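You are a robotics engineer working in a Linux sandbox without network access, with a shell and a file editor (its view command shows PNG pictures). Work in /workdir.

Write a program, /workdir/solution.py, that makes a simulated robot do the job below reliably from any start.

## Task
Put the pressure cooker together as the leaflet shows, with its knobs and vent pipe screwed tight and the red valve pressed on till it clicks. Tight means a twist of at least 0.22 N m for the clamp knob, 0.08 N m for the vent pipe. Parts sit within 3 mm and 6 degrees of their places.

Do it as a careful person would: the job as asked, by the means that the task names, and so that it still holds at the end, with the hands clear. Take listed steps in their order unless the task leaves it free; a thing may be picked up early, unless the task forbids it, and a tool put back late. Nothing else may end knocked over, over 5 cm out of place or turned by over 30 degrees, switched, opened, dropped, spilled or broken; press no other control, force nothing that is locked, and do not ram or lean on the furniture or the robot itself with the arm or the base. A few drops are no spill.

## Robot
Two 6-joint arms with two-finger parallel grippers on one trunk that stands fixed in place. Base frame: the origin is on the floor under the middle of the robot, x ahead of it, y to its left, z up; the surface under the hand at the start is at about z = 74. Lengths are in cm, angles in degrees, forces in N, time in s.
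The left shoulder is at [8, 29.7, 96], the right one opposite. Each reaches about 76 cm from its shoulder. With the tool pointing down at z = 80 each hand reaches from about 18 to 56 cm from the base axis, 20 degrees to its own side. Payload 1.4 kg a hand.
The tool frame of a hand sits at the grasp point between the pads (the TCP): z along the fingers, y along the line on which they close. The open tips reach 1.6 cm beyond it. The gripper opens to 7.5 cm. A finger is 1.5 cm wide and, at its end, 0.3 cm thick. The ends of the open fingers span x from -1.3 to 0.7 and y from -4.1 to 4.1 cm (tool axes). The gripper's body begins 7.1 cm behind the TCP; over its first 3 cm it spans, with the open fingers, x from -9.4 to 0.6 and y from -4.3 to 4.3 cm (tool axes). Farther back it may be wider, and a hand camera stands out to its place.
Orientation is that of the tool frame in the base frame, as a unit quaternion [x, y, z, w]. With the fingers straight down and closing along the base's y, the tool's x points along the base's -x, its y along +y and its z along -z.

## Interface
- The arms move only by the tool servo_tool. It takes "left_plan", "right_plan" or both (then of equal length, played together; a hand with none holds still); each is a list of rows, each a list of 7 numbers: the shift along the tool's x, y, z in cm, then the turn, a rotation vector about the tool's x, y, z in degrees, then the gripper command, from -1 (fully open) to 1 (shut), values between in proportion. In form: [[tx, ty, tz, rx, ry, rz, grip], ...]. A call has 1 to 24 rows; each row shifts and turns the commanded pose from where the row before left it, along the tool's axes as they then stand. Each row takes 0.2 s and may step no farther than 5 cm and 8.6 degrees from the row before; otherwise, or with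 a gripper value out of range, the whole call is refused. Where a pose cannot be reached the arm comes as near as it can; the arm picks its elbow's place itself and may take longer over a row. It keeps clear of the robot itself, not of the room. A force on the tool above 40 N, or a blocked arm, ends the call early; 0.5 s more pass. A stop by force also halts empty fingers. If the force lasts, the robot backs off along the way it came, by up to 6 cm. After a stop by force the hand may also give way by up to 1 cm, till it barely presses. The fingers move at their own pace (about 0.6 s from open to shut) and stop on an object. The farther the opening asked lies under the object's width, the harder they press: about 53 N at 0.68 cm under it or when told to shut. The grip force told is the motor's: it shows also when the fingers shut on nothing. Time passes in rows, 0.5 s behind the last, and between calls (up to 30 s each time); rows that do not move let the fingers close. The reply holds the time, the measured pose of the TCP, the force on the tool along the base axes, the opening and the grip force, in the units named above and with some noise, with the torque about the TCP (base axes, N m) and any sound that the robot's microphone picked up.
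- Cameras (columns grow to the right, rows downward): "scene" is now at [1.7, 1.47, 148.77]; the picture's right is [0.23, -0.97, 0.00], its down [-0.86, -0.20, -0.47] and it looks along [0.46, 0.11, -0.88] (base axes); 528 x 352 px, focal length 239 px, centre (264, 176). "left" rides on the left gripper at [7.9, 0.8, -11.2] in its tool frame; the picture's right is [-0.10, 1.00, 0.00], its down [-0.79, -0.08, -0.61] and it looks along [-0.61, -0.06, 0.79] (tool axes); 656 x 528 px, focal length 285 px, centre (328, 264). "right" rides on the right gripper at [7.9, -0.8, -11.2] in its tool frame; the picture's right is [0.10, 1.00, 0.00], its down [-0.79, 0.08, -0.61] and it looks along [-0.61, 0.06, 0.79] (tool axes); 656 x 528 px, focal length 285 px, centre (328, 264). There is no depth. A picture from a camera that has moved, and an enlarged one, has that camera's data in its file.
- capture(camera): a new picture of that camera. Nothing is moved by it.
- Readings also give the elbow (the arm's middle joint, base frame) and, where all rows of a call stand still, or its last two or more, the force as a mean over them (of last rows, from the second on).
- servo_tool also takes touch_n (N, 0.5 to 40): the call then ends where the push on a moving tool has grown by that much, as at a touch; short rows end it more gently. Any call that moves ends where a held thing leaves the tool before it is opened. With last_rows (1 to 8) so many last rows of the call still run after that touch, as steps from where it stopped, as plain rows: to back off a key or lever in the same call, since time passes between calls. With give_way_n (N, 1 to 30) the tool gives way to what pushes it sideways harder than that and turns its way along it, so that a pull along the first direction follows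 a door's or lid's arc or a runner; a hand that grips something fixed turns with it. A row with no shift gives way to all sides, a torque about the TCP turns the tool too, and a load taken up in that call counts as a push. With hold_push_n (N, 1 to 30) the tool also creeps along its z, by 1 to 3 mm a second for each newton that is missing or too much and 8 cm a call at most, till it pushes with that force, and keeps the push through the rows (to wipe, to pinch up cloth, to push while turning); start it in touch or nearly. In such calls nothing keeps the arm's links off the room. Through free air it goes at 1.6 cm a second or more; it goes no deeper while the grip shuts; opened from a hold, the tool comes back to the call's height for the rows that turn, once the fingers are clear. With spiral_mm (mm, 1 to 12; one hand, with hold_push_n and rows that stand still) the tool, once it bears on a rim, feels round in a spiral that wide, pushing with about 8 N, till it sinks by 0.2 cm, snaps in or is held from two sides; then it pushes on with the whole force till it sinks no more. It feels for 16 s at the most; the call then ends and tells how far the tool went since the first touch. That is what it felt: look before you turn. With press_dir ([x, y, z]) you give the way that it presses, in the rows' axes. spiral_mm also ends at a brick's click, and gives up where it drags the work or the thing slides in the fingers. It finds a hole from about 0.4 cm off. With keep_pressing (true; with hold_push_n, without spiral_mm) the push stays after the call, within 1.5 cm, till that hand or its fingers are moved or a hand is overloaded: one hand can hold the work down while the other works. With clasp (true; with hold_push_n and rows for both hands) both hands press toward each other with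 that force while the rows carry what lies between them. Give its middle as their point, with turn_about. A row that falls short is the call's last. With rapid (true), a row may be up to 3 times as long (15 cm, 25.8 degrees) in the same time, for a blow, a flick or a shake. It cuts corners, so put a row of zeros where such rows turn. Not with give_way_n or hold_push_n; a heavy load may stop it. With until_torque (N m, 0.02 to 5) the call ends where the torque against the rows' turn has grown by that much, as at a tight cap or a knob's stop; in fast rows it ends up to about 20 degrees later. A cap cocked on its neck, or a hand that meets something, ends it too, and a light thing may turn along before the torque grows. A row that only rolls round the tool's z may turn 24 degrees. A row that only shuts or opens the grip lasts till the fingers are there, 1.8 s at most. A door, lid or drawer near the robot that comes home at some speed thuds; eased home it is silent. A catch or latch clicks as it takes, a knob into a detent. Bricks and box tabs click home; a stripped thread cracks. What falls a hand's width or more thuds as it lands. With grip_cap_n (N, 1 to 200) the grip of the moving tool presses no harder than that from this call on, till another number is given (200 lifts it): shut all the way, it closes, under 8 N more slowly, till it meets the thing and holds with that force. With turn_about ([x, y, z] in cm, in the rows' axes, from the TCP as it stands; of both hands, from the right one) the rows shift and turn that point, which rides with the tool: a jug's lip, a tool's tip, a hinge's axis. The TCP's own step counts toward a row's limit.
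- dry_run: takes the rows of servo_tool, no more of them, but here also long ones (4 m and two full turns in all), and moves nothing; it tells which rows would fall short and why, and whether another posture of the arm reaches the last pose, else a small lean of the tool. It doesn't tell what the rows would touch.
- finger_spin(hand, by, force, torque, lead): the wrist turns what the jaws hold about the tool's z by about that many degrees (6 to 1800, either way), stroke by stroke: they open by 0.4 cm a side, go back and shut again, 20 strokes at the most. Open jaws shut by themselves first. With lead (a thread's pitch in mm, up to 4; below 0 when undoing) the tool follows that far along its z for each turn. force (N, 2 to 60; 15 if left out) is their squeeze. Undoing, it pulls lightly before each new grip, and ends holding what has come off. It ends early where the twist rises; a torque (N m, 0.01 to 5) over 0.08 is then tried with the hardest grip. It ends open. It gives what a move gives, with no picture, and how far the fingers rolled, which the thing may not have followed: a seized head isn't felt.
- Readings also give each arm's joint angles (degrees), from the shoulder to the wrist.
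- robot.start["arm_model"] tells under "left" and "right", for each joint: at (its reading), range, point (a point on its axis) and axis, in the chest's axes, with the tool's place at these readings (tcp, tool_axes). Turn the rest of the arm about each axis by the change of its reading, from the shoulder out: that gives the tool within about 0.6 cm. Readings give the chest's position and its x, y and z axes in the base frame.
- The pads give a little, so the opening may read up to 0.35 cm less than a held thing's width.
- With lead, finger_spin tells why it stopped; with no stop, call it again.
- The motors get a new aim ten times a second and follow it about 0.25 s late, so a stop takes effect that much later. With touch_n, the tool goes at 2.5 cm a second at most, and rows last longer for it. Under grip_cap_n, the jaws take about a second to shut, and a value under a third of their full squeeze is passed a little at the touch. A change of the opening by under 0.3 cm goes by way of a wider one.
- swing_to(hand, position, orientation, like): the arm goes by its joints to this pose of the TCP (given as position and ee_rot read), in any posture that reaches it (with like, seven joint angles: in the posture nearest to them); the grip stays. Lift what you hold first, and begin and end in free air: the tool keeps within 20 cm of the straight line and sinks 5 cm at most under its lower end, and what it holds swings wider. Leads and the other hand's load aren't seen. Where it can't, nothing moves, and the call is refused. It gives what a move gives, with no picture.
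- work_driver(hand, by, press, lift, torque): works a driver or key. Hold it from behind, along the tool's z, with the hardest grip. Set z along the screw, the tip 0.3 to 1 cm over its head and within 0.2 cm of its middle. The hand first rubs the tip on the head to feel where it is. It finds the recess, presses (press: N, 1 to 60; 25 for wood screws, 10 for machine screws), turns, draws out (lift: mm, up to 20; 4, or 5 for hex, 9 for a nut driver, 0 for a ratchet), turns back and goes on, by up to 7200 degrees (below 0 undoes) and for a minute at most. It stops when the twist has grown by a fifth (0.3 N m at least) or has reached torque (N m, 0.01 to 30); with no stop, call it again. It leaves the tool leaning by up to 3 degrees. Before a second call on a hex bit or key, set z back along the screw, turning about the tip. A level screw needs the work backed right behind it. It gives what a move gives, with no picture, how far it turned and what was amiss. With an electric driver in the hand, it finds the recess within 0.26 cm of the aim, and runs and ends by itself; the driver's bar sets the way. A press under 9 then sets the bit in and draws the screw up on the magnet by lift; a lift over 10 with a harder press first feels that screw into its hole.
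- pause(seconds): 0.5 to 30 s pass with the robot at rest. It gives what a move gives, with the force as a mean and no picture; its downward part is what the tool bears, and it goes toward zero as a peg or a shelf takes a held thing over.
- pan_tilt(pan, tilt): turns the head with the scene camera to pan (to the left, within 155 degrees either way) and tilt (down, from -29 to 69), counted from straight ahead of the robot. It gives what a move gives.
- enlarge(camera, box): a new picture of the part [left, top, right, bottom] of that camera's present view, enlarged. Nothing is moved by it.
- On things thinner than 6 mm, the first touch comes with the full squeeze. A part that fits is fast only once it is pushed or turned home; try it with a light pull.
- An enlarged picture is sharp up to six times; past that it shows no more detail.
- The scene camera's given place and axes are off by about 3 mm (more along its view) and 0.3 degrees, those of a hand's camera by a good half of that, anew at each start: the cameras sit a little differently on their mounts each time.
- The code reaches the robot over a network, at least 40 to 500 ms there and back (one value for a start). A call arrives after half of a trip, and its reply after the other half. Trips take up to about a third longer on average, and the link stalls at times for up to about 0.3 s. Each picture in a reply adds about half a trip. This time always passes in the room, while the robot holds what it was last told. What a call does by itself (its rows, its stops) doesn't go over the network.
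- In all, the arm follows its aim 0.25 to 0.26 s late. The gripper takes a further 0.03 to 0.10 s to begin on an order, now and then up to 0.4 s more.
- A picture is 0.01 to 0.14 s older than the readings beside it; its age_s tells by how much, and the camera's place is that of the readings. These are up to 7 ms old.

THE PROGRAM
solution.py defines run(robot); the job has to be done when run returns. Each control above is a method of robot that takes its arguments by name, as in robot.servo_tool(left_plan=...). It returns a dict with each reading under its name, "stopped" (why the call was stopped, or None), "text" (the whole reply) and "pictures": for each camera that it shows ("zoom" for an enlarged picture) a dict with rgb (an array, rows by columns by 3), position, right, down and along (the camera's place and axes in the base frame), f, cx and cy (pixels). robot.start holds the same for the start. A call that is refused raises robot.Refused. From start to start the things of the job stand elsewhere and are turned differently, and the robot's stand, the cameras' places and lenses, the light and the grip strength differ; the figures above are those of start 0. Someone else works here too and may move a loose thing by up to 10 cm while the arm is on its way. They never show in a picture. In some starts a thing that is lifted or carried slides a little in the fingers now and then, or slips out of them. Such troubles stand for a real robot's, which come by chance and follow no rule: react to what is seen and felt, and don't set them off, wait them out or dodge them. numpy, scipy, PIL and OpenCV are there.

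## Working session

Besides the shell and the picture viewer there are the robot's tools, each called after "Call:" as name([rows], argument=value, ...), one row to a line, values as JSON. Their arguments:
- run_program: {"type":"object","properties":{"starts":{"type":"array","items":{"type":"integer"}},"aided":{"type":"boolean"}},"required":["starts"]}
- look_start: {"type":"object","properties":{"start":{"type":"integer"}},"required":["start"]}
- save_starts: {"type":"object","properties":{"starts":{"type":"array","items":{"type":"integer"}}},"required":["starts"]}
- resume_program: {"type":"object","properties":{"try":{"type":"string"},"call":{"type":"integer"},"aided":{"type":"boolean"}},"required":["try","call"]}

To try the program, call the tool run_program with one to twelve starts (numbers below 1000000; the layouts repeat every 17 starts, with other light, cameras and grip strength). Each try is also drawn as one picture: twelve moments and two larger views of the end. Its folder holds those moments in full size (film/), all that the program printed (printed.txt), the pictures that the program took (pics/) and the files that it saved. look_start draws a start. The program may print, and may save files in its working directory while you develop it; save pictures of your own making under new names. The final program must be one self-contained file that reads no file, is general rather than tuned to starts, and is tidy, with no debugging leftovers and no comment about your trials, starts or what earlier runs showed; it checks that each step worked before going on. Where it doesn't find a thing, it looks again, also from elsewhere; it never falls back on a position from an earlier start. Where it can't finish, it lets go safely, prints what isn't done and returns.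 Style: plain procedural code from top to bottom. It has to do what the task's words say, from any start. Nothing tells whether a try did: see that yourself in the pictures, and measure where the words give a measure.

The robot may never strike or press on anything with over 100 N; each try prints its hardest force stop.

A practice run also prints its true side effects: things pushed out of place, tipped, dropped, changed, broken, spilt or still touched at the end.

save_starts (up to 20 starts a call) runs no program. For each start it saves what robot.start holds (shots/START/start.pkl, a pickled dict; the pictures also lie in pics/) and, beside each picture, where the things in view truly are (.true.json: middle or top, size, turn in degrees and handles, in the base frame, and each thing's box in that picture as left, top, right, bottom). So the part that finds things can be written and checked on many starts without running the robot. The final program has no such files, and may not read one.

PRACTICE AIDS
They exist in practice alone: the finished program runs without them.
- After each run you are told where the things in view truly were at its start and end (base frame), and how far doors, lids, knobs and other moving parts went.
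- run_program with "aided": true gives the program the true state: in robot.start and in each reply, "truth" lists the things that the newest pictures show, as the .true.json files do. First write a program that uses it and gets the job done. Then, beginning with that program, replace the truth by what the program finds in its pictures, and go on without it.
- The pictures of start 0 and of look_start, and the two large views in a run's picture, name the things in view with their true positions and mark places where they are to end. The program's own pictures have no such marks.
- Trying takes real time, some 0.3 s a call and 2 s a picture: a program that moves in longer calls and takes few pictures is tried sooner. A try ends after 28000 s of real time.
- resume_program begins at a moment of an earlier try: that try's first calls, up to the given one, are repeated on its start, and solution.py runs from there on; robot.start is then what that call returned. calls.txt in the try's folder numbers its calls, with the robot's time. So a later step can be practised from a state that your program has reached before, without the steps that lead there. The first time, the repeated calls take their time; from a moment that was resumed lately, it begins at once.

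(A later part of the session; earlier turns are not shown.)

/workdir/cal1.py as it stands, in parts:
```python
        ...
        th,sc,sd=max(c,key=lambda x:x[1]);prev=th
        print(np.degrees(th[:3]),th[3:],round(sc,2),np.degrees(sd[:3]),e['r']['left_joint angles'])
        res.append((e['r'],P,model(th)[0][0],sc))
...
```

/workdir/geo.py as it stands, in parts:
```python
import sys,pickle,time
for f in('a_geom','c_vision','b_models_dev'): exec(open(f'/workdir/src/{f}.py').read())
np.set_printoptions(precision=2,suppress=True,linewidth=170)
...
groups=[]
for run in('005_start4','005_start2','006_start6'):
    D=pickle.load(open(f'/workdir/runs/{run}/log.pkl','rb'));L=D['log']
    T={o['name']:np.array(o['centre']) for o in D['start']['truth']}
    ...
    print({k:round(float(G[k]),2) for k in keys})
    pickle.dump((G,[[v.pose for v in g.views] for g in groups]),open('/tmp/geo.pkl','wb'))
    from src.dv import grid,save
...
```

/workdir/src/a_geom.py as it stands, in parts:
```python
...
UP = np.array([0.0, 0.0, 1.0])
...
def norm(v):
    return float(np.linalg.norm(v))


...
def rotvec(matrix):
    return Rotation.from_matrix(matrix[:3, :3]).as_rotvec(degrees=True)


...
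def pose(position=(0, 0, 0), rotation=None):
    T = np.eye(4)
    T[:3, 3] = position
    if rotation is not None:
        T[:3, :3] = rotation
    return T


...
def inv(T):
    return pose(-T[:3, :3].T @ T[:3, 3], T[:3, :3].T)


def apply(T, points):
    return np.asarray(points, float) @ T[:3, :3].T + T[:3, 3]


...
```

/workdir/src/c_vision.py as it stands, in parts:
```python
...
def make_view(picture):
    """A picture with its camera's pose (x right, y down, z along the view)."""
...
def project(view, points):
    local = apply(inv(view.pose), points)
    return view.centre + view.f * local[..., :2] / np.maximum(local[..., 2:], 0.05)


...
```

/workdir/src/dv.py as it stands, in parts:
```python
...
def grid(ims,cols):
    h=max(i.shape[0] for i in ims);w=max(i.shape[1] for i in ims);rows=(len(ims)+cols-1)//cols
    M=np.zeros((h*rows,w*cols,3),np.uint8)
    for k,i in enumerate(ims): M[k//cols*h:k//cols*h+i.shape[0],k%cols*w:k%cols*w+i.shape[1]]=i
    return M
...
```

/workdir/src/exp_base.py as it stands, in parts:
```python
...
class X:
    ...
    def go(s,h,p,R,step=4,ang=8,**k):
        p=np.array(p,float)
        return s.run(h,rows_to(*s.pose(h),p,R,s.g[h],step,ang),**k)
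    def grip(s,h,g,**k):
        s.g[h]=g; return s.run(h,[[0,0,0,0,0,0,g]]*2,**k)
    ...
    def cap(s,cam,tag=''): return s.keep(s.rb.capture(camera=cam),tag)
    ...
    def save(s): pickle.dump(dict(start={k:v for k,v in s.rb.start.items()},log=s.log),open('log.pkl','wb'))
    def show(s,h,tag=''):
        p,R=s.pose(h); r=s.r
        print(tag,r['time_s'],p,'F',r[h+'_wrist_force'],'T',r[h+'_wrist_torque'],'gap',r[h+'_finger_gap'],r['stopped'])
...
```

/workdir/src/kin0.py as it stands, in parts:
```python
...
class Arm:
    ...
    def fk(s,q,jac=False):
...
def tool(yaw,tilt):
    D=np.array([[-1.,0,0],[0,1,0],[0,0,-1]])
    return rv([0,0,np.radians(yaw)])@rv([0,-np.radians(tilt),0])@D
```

View /tmp/m.png

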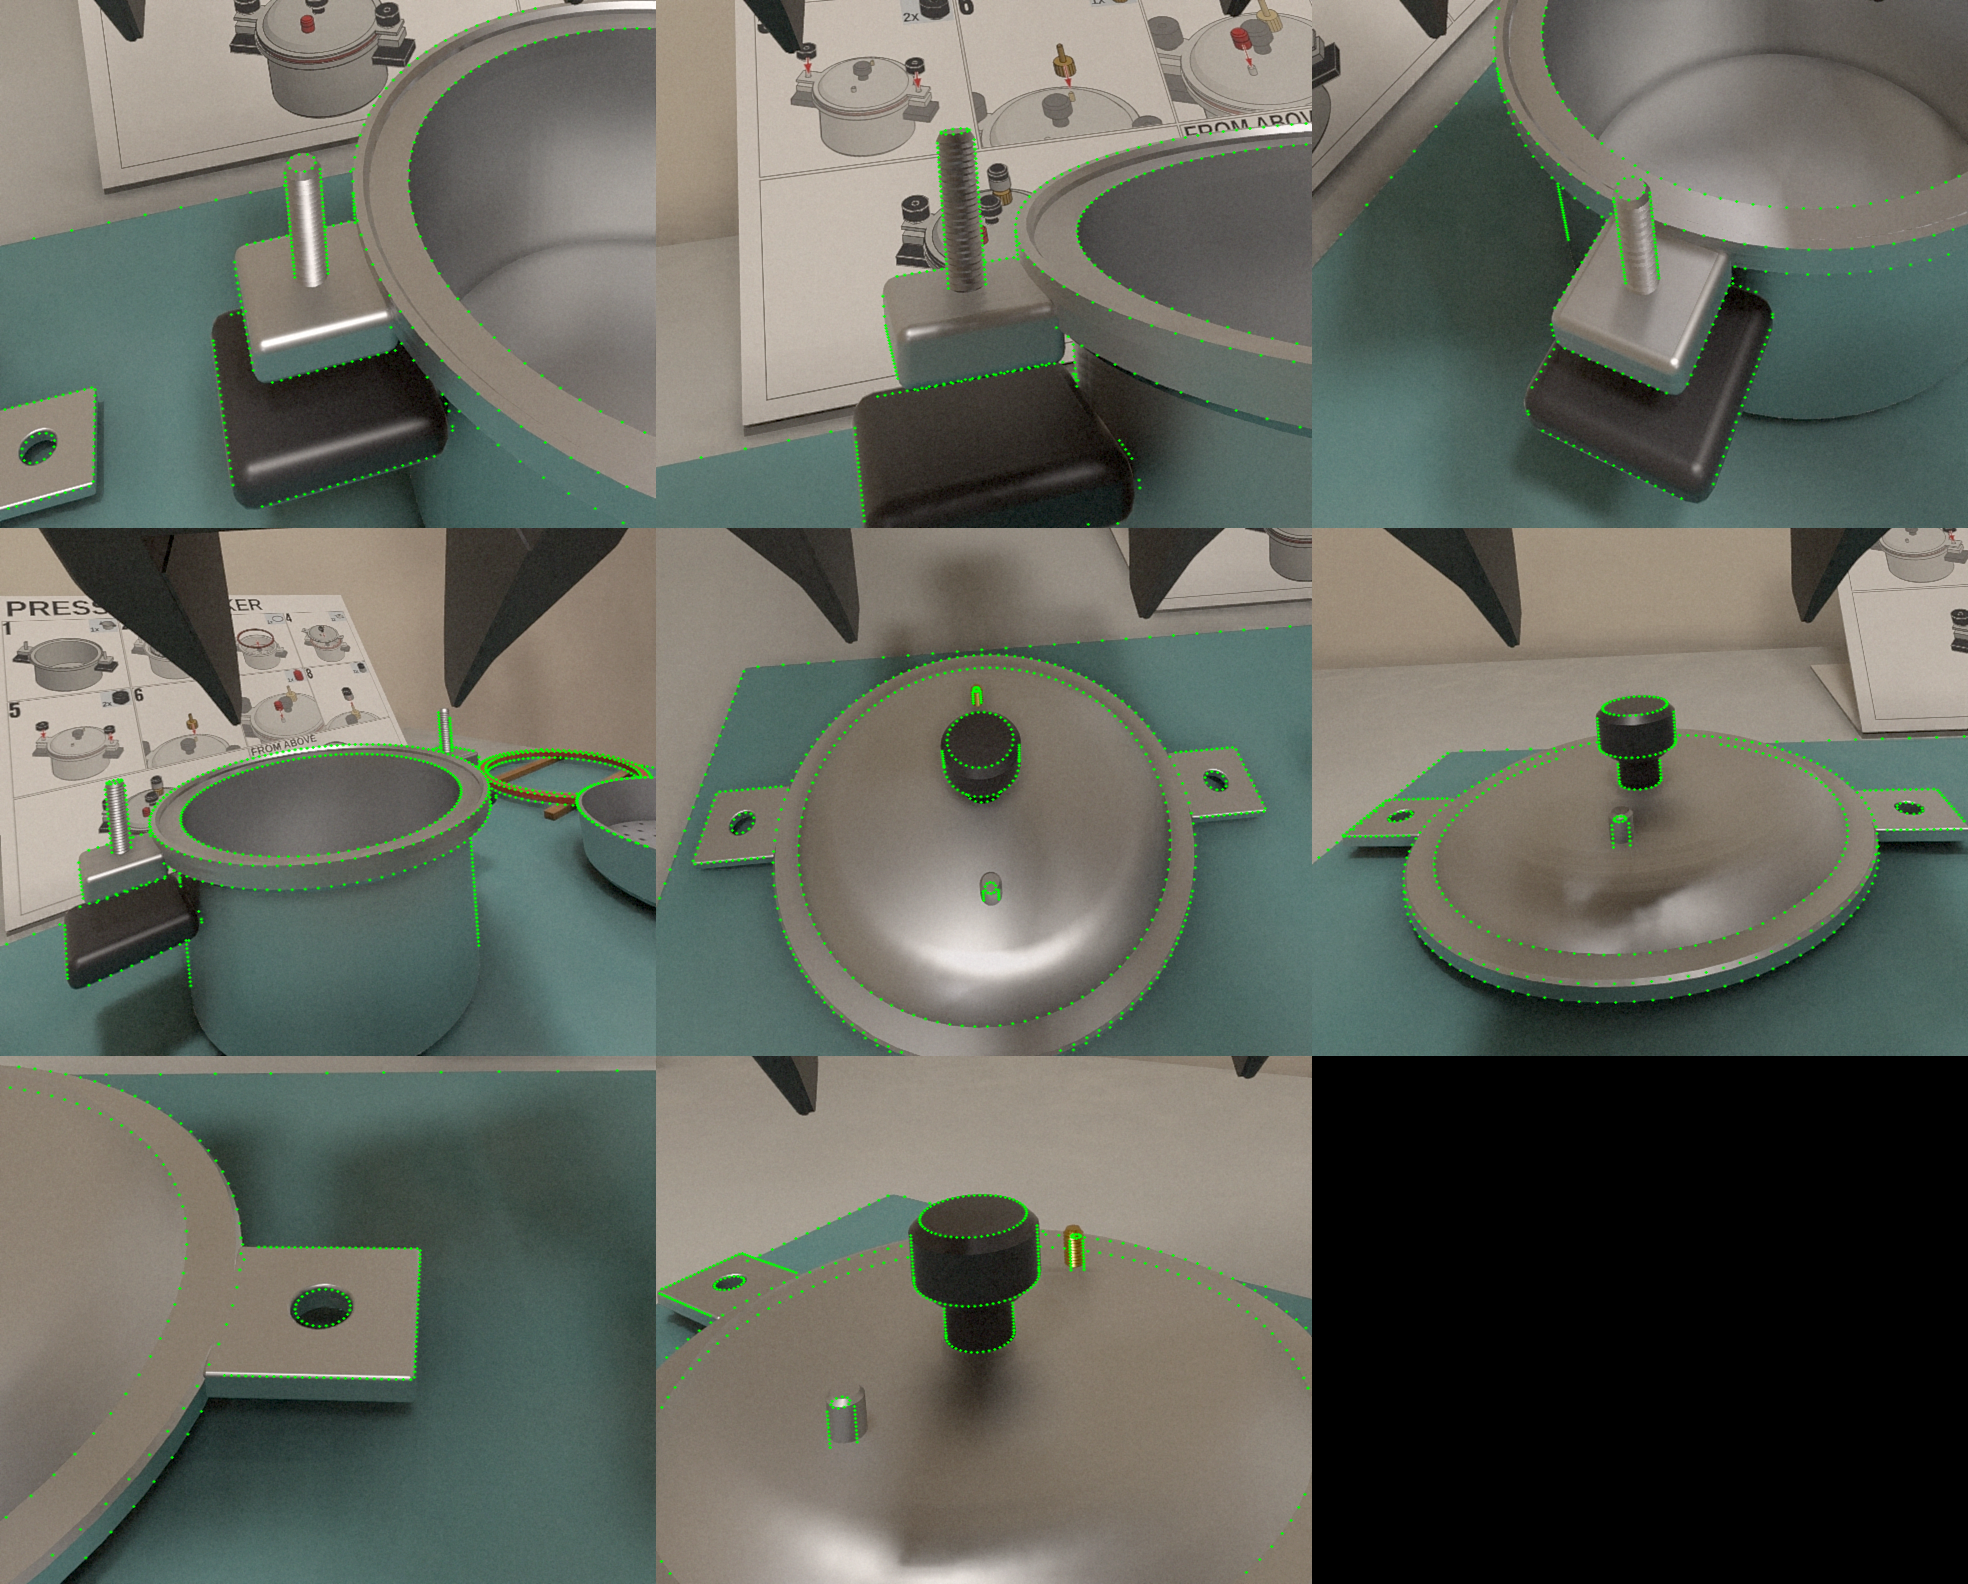

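```bash
cd /workdir
cat > /tmp/t.py <<'E'
import sys;sys.path.insert(0,'/workdir');sys.path.insert(0,'/workdir/src')
from geo import *
from kin0 import Arm,J
from scipy.optimize import least_squares
G,poses=pickle.load(open('/tmp/geo.pkl','rb'))
for run in('005_start4','005_start2','006_start6'):
    st=pickle.load(open(f'/workdir/runs/{run}/log.pkl','rb'))['start'];arm=Arm(st,'left')
    rows=[]
    for g,p in zip(groups,poses):
        if g.run!=run: continue
        true=p[0]@inv(g.read)@g.tool; q=np.array(g.r['left_joint angles'])[J]
        e=np.r_[true[:3,3]-g.tool[:3,3],rotvec(true@inv(g.tool))]
        _,_,Jc,P,A=arm.fk(q,True)
        print(e[:3],g.tool[:3,:3].T@e[3:],q,'dq',np.degrees(np.linalg.solve(Jc,np.r_[e[:3],np.radians(e[3:])])))
        rows.append((e,Jc,P,A,g.tool,q))
    def design(Jc,P,A,T,q,mode):
        Jd=Jc*np.r_[[np.pi/180]*3,[1]*3][:,None]
        cols=[Jd]
        tcp=T[:3,3]
        if 'g' in mode:
            com=tcp-T[:3,2]*12
            tau=[np.cross(com-P[i],-UP)@A[i]/40 for i in range(6)]
            cols.append((Jd*tau)[:,[1,2,3]])
        if 't' in mode: cols.append(np.vstack([T[:3,:3],np.zeros((3,3))])*.3)
        if 'r' in mode: cols.append(np.vstack([np.zeros((3,3)),T[:3,:3]]))
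        if 'w' in mode: cols.append(np.vstack([np.eye(3),np.zeros((3,3))])*.3)
        return np.hstack(cols)
    W=np.r_[[10]*3,[3]*3]
    for mode in('','g','t','gt','gtr','gtrw'):
        A_=np.vstack([design(*r[1:],mode)*W[:,None] for r in rows]);b=np.concatenate([r[0]*W for r in rows]);w=np.ones(len(b))
        for it in range(10):
            x=np.linalg.solve(A_.T@(A_*w[:,None])+np.eye(A_.shape[1])*.2,A_.T@(b*w));res=(b-A_@x);w=np.repeat(1/(1+(res.reshape(-1,6)**2).mean(1)/2),6)
        print(run,mode,x,'res',1.48*np.median(np.abs(res.reshape(-1,6)/W),0))
E
python3 /tmp/t.py
```

```text
[-0.21  0.37  0.01] [-1.01  0.52 -4.39] [44.6 26.3 68.4 85.4 89.9 14.2] dq [-0.29 -0.49  0.79  0.46  0.84  4.1 ]
[-0.36  0.56 -0.03] [-0.7   0.86 -4.24] [34.4 20.4 80.7 64.5 91.4  4.8] dq [-0.61 -0.59  0.81  0.68  0.48  3.67]
[-0.49  0.68 -0.13] [ 0.24  0.93 -4.27] [ 22.7   8.5 103.2  43.3  72.5 -33.6] dq [-0.99 -0.25  0.25  1.23 -0.09  3.05]
[-0.18  0.54 -0.25] [-1.09  0.24 -3.65] [ 44.   22.8  88.5  45.6 109.8  39.3] dq [-0.4  -0.7   1.43  0.06  0.53  3.57]
[-0.01  0.56 -0.25] [-1.22 -0.63 -3.69] [ 49.9  33.3  71.9  66.2 118.6  73.1] dq [-0.22 -0.71  1.76 -0.05  0.93  3.99]
[-0.42  0.49 -0.34] [-0.17  0.87 -4.06] [ 23.2   3.3 120.4  12.   85.8  -4.7] dq [-0.92 -0.41  0.75  0.56 -0.41  3.34]
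[-0.3   0.69 -0.4 ] [-0.25  0.89 -3.99] [ 29.9 -10.7 138.7   7.2  89.6  -0.6] dq [-1.54 -0.5   0.86  0.53 -0.83  2.89]
[-0.51  0.42  0.09] [ 0.51  0.25 -4.46] [ 10.3  18.   87.9  68.2  75.3 -68.5] dq [-0.68  0.   -0.24  1.   -0.02  3.61]
[-0.26  0.07  0.11] [-0.12  0.59 -4.23] [ 9.1 10.6 93.4 66.1 91.9  8.3] dq [-0.58 -0.15 -0.06  0.79 -0.07  3.68]
[0.04 0.39 0.26] [-0.76  0.09 -4.24] [16.5 13.2 89.7 72.9 98.9 66.7] dq [-0.77 -0.18 -0.38  1.18  0.17  3.58]
[-0.3   0.01  0.05] [ 0.14  0.54 -4.59] [ -5.8   7.9 115.2  36.7  88.5  -5.2] dq [-0.74 -0.14 -0.05  0.75 -0.34  3.88]
[-0.18  0.16 -0.05] [ 0.05  0.96 -4.58] [ -5.1  12.9 121.9  10.5  87.2  -4.6] dq [-0.87  0.33 -0.75  1.42 -0.47  3.82]
[-0.03  0.31  0.04] [-0.35  0.49 -3.93] [  9.6  16.5 114.1  28.5 111.5  45.3] dq [-0.89 -0.28  0.16  0.44 -0.41  3.27]
[-0.32  0.    0.06] [ 0.89  0.15 -4.92] [-19.6  19.3 109.2  34.6  65.1 -55.2] dq [-0.65  0.69 -1.27  1.75 -0.57  3.86]
[0.   0.12 0.22] [ 0.45  0.43 -4.53] [ -5.6  17.2 113.7  49.3  89.6  -6.2] dq [-1.03  0.3  -0.88  1.06 -0.4   3.5 ]
[-0.05  0.4   0.15] [-0.17  0.41 -4.28] [ 19.6  22.  113.   45.5  89.8  -0.4] dq [-1.1  -0.14 -0.1   0.65  0.19  3.18]
[-0.18  0.73  0.11] [ 0.22  0.63 -4.36] [ 26.   20.2 115.9  43.9  90.2 -43.6] dq [-1.31 -0.06 -0.09  0.76  0.28  3.05]
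[0.1  0.3  0.12] [-0.49 -0.   -4.35] [ 13.2  16.2 115.2  48.2  90.2  52.6] dq [-0.77 -0.27  0.04  0.61  0.29  3.57]
005_start4  [-0.72 -0.08 -0.07  0.92  0.05  3.6 ] res [0.23 0.19 0.1  0.4  0.37 0.1 ]
005_start4 g [-0.73 -0.59 -1.16  0.85  0.06  3.57  0.55  2.06  0.44] res [0.14 0.12 0.11 0.4  0.18 0.11]
005_start4 t [-0.6   0.02 -0.15  0.91  0.1   3.73  0.17  0.33 -0.09] res [0.26 0.22 0.11 0.41 0.32 0.09]
005_start4 gt [-0.58 -0.67 -1.24  1.04  0.11  3.74  0.66  1.88  1.02  0.19  0.39  0.25] res [0.17 0.14 0.13 0.35 0.19 0.1 ]
005_start4 gtr [-0.52 -0.5  -1.34  1.23  0.26  1.91  0.66  1.74  1.11  0.15 -0.1   0.16  0.22 -0.24 -1.89] res [0.17 0.12 0.13 0.35 0.19 0.11]
005_start4 gtrw [ 0.15 -1.33 -0.02  1.11  0.19  2.27  1.1   0.49  1.5   0.12 -0.38 -0.41 -0.04 -0.2  -2.15  1.37  1.57 -0.65] res [0.06 0.1  0.12 0.5  0.14 0.15]
[-0.35  0.18 -0.03] [ 0.84 -0.5   3.04] [35.8 33.7 61.2 70.2 91.2  5.9] dq [ 0.09 -1.83  3.02 -1.79 -0.76 -2.97]
[-0.11  0.33  0.1 ] [ 0.43 -0.95  3.4 ] [ 25.4  18.2  90.5  46.4  74.3 -31.2] dq [-0.43 -1.35  1.78 -0.93 -1.04 -3.65]
[-0.49  0.33 -0.28] [0.87 0.21 3.18] [ 44.1  33.8  71.7  50.7 110.   39.2] dq [ 0.08 -1.48  2.99 -1.88 -0.77 -3.24]
[-0.57  0.28 -0.4 ] [0.38 0.67 2.76] [ 49.7  48.5  46.4  76.7 118.6  72.7] dq [ 0.12 -2.    4.39 -2.52 -0.73 -2.72]
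[-0.38  0.39 -0.  ] [ 1.01 -0.56  3.54] [ 25.5  13.3 109.4  12.8  87.5  -3. ] dq [-0.34 -1.35  2.01 -1.16 -1.28 -3.76]
[-0.35  0.47 -0.03] [ 0.97 -0.58  3.51] [ 32.5   0.1 128.9   6.1  91.4   1.1] dq [-0.41 -1.45  1.89 -1.05 -1.25 -3.81]
[0.14 0.01 0.09] [-0.3  -1.54  3.31] [ 14.6  27.8  73.9  71.3  75.9 -63.9] dq [-0.45 -1.21  1.64 -1.3  -1.31 -3.53]
[-0.4   0.12  0.06] [ 1.57 -0.55  3.04] [13.1 20.3 81.  69.2 92.3 12.3] dq [-0.32 -1.73  2.23 -1.39 -1.47 -3.4 ]
[-0.58  0.09  0.14] [1.24 1.02 2.64] [20.3 23.3 76.  76.7 99.3 70.1] dq [-0.34 -1.78  2.28 -1.39 -1.41 -3.12]
[-0.4   0.38  0.18] [ 1.47 -0.92  2.64] [  0.6  15.  106.7  39.   91.    0.8] dq [-0.96 -1.75  1.96 -1.17 -1.77 -3.56]
[-0.33  0.42  0.24] [ 1.24 -0.64  2.81] [  0.6  19.7 112.8  12.3  90.3   0.7] dq [-0.86 -1.26  1.45 -0.85 -1.73 -3.51]
[-0.56  0.3   0.06] [1.61 0.78 2.83] [ 14.1  24.4 102.6  33.4 113.6  49.3] dq [-0.73 -1.69  2.29 -1.68 -1.89 -3.88]
[-0.02  0.33  0.23] [ 0.39 -1.85  2.97] [-12.5  24.1 103.1  33.4  67.3 -47.7] dq [-1.   -0.95  1.23 -0.91 -1.96 -3.61]
[-0.27  0.25  0.11] [ 1.64 -1.16  2.58] [  0.2  23.1 105.9  50.7  89.3  -0.7] dq [-0.86 -1.65  1.91 -1.39 -1.66 -3.43]
[ 0.05  0.5  -0.05] [ 1.4  -0.86  3.1 ] [22.8 31.2 99.  50.1 89.7  3. ] dq [-0.95 -1.04  1.63 -1.51 -1.35 -4.04]
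[ 0.2   0.32 -0.13] [ 0.3  -1.29  2.84] [ 28.5  28.8 102.6  49.1  90.4 -41.2] dq [-0.8  -0.84  1.38 -1.32 -1.06 -3.65]
[-0.61  0.05  0.12] [1.48 0.48 2.86] [ 17.2  24.6 103.3  51.9  90.3  56.8] dq [-0.17 -1.71  2.3  -1.58 -1.22 -3.03]
005_start2  [-0.52 -1.33  1.82 -1.2  -1.4  -3.53] res [0.19 0.18 0.14 0.45 0.24 0.25]
005_start2 g [-0.48 -2.64  1.49 -1.23 -1.36 -3.51  1.48  0.65  0.67] res [0.19 0.17 0.12 0.43 0.13 0.26]
005_start2 t [-0.33 -1.01  1.43 -1.16 -1.34 -3.3   0.54  0.56 -0.27] res [0.14 0.14 0.11 0.48 0.23 0.2 ]
005_start2 gt [-0.28 -2.57  1.4  -0.97 -1.28 -3.26  1.64 -0.06  1.93  0.63  0.59  0.15] res [0.11 0.18 0.12 0.46 0.18 0.2 ]
005_start2 gtr [-0.27 -2.55  1.4  -0.94 -1.25 -1.74  1.65 -0.1   1.96  0.63  0.97  0.13  0.05 -0.03  1.51] res [0.1  0.17 0.12 0.47 0.19 0.19]
005_start2 gtrw [-0.23 -1.61  0.32 -0.85 -1.29 -1.7   1.29  0.44  1.57  0.51  0.82  0.19 -0.01 -0.02  1.52 -1.01  0.63  0.22] res [0.08 0.09 0.14 0.51 0.2  0.2 ]
[-0.6  0.1  0.4] [-0.29 -1.12 -0.04] [ 17.1  15.3 100.2  35.   93.4   6.3] dq [ 0.31 -2.32  2.39 -1.14  0.56  0.25]
[-0.74  0.17  0.29] [-0.19 -1.02  0.12] [ 19.2   1.1 136.7 -12.3  97.4   5.5] dq [ 0.36 -2.24  2.31 -1.05  0.59 -0.03]
[-0.16  0.36  0.39] [-1.29 -0.36  0.14] [ 14.2  27.8  79.1  58.2  76.4 -43.9] dq [-0.16 -1.79  1.91 -1.27  0.64 -0.02]
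[-0.63  0.2   0.23] [-0.45 -0.89  0.61] [ 26.3  -5.6 137.2  -1.   86.5  -2.7] dq [ 0.54 -2.19  1.97 -0.72  0.81 -0.21]
[-0.52  0.02  0.47] [-0.1  -1.27 -0.23] [-8.5 34.5 75.8 54.4 87.7 -7.7] dq [-0.19 -2.68  3.32 -1.9  -0.12  0.1 ]
[-0.76 -0.03  0.39] [ 0.13 -0.87 -0.36] [ -6.4   6.9 140.6 -16.8  92.4   2.1] dq [-0.23 -2.36  2.27 -0.79 -0.27  0.18]
[-0.65  0.02  0.45] [ 0.3  -1.31 -0.22] [  8.4  24.7 111.7   9.2 101.1  15. ] dq [ 0.14 -2.41  3.11 -2.05  0.13  0.08]
[-0.62 -0.45  0.3 ] [ 0.74 -0.83 -0.56] [  4.4  19.7 116.8   8.5 119.   35.1] dq [ 0.73 -2.04  2.6  -1.49  0.29  0.63]
006_start6  [ 0.13 -2.21  2.43 -1.29  0.24  0.07] res [0.07 0.13 0.1  0.47 0.21 0.21]
006_start6 g [ 0.13 -2.55  2.75 -1.29  0.24  0.08  0.41 -0.53  0.59] res [0.06 0.13 0.08 0.46 0.21 0.21]
006_start6 t [ 0.23 -1.06  1.26 -1.3   0.3   0.18  1.23  0.35 -1.42] res [0.03 0.07 0.1  0.52 0.24 0.21]
006_start6 gt [ 0.25 -1.58  1.35 -1.23  0.31  0.2   0.58 -0.22  0.33  1.31  0.39 -1.33] res [0.03 0.07 0.05 0.5  0.22 0.21]
006_start6 gtr [ 0.23 -1.76  1.6  -1.49  0.19  0.04  0.54 -0.24  0.1   1.45  0.39 -1.16 -0.13  0.29 -0.11] res [0.02 0.08 0.04 0.43 0.13 0.21]
006_start6 gtrw [-0.11 -0.89  0.37 -1.51  0.27 -0.09  0.15  0.64  0.39  1.47  0.31 -1.18  0.15  0.38  0.03 -1.11 -0.71  0.02] res [0.02 0.08 0.04 0.37 0.15 0.22]
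```

```bash
cd /workdir
cat src/kin0.py src/exp_base.py > solution.py; cat >> solution.py <<'E'
def run(robot):
    x=X(robot)
    x.go('right',[26,-20,101],tool(0,0)); x.go('right',[36,-8,100],tool(85,45))
    x.go('left',[36,14,98],tool(0,10)); x.cap('right','side'); 
    x.go('left',[36,16,100],tool(-90,0)); x.cap('right','front')
    x.go('left',[36,16,100],tool(85,0)); x.cap('right','back')
    for g in (-1,-.5,0,.5,1):
        x.grip('left',g); x.show('left',g); x.cap('left','gap')
    x.save()
E
```

```text
(no output)
```

Call:
run_program(starts=[14])

```text
start 14: the program ran to its end; ended at 20 s after 18 calls; force stops 0; side effects: none; picture: runs/007_start14/film.png
truly, at the start (base frame, cm): pressure cooker pot middle [62.1, 1.6, 81.5], turned -90.0 degrees; steamer basket middle [47.4, -22.8, 79.1], turned 42.0 degrees; sealing ring middle [67.6, -32.4, 76.4], turned -90.0 degrees; pressure cooker lid middle [66.6, 30.1, 77.9], turned -90.0 degrees; pressure weight middle [43.4, 23.1, 76.6], turned -53.0 degrees; clamp knob middle [43.1, 38.5, 76.5], turned 64.0 degrees; clamp knob middle [49.0, 18.7, 76.5], turned 77.0 degrees; vent pipe middle [52.4, 45.6, 76.0], turned -58.0 degrees; safety valve middle [45.2, 13.6, 76.1], turned 0.0 degrees; draining board middle [60.1, -0.4, 75.0], turned -90.0 degrees
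truly, at the end (base frame, cm): pressure cooker pot middle [62.1, 1.6, 81.5], turned -90.0 degrees; steamer basket middle [47.4, -22.8, 79.1], turned 42.0 degrees; sealing ring middle [67.6, -32.4, 76.4], turned -90.0 degrees; pressure cooker lid middle [66.6, 30.1, 77.9], turned -90.0 degrees; pressure weight middle [43.4, 23.1, 76.6], turned -53.0 degrees; clamp knob middle [43.1, 38.5, 76.5], turned 64.0 degrees; clamp knob middle [49.0, 18.7, 76.5], turned 77.0 degrees; vent pipe middle [52.4, 45.6, 76.0], turned -58.0 degrees; safety valve middle [45.2, 13.6, 76.1], turned 0.0 degrees; draining board middle [60.1, -0.4, 75.0], turned -90.0 degrees
-1 14.5 [ 35.88  16.15 100.15] F [2.1, -0.9, 0.8] T [0.02, 0.0, 0.01] gap 7.49 None
-0.5 15.7 [ 35.82  16.06 100.23] F [1.3, -0.6, 0.6] T [-0.01, 0.0, 0.01] gap 5.62 None
0 17.0 [ 35.9   16.07 100.24] F [-1.3, 0.3, -0.5] T [-0.01, 0.01, 0.02] gap 3.82 None
0.5 18.3 [ 35.91  16.08 100.25] F [-0.1, -0.1, 0.0] T [-0.02, 0.02, -0.03] gap 1.91 None
1 19.6 [ 35.91  16.09 100.25] F [-0.3, 0.5, 0.1] T [0.0, 0.0, 0.01] gap 0.0 None
```

```bash
cd /workdir; cat > /tmp/t.py <<'E'
import sys,pickle
for f in('a_geom','c_vision'): exec(open(f'/workdir/src/{f}.py').read())
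sys.path.insert(0,'/workdir/src'); from dv import grid,save
L=pickle.load(open('/workdir/runs/007_start14/log.pkl','rb'))['log']
ims=[]
FING=np.array([(0.45,0,1.6),(-.4,0,1.6),(0.45,.3,1.6),(-.4,.3,1.6),(-1.3,0,0),(.7,0,0),(.7,.6,0),(.7,2.3,-6),(.7,0,-6),(-6,0,-6),(-6,2.3,-6)])
for e in [L[i] for i in (0,1,2,3,5,7)]:
    v=make_view(e['pic']);r=e['r'];T=pose(r['left_position'],Rotation.from_quat(r['left_ee_rot']).as_matrix());g=r['left_finger_gap']
    im=(255*(v.rgb/255.)**.55).astype(np.uint8)
    for s in(-1,1):
        u=project(v,apply(T,(FING+[0,g/2,0])*[1,s,1])); cv2.polylines(im,[cv2.convexHull(u.astype(np.int32))],True,(0,255,0),1)
    if e['tag']!='gap':
        B=np.array([(x,y,z) for x in(-9.4,.6) for y in(-4.3,4.3) for z in(-7.1,-10.1)]);cv2.polylines(im,[cv2.convexHull(project(v,apply(T,B)).astype(np.int32))],True,(255,255,0),1)
        c=apply(T,[8.6,.8,-12.2]);cv2.circle(im,tuple(project(v,c).astype(int)),int(3.2*v.f/norm(c-v.pose[:3,3])),(255,0,0),1)
    ims.append(im[::-1,::-1])
save(grid(ims,3))
E
python3 /tmp/t.py
```

```text
(no output)
```

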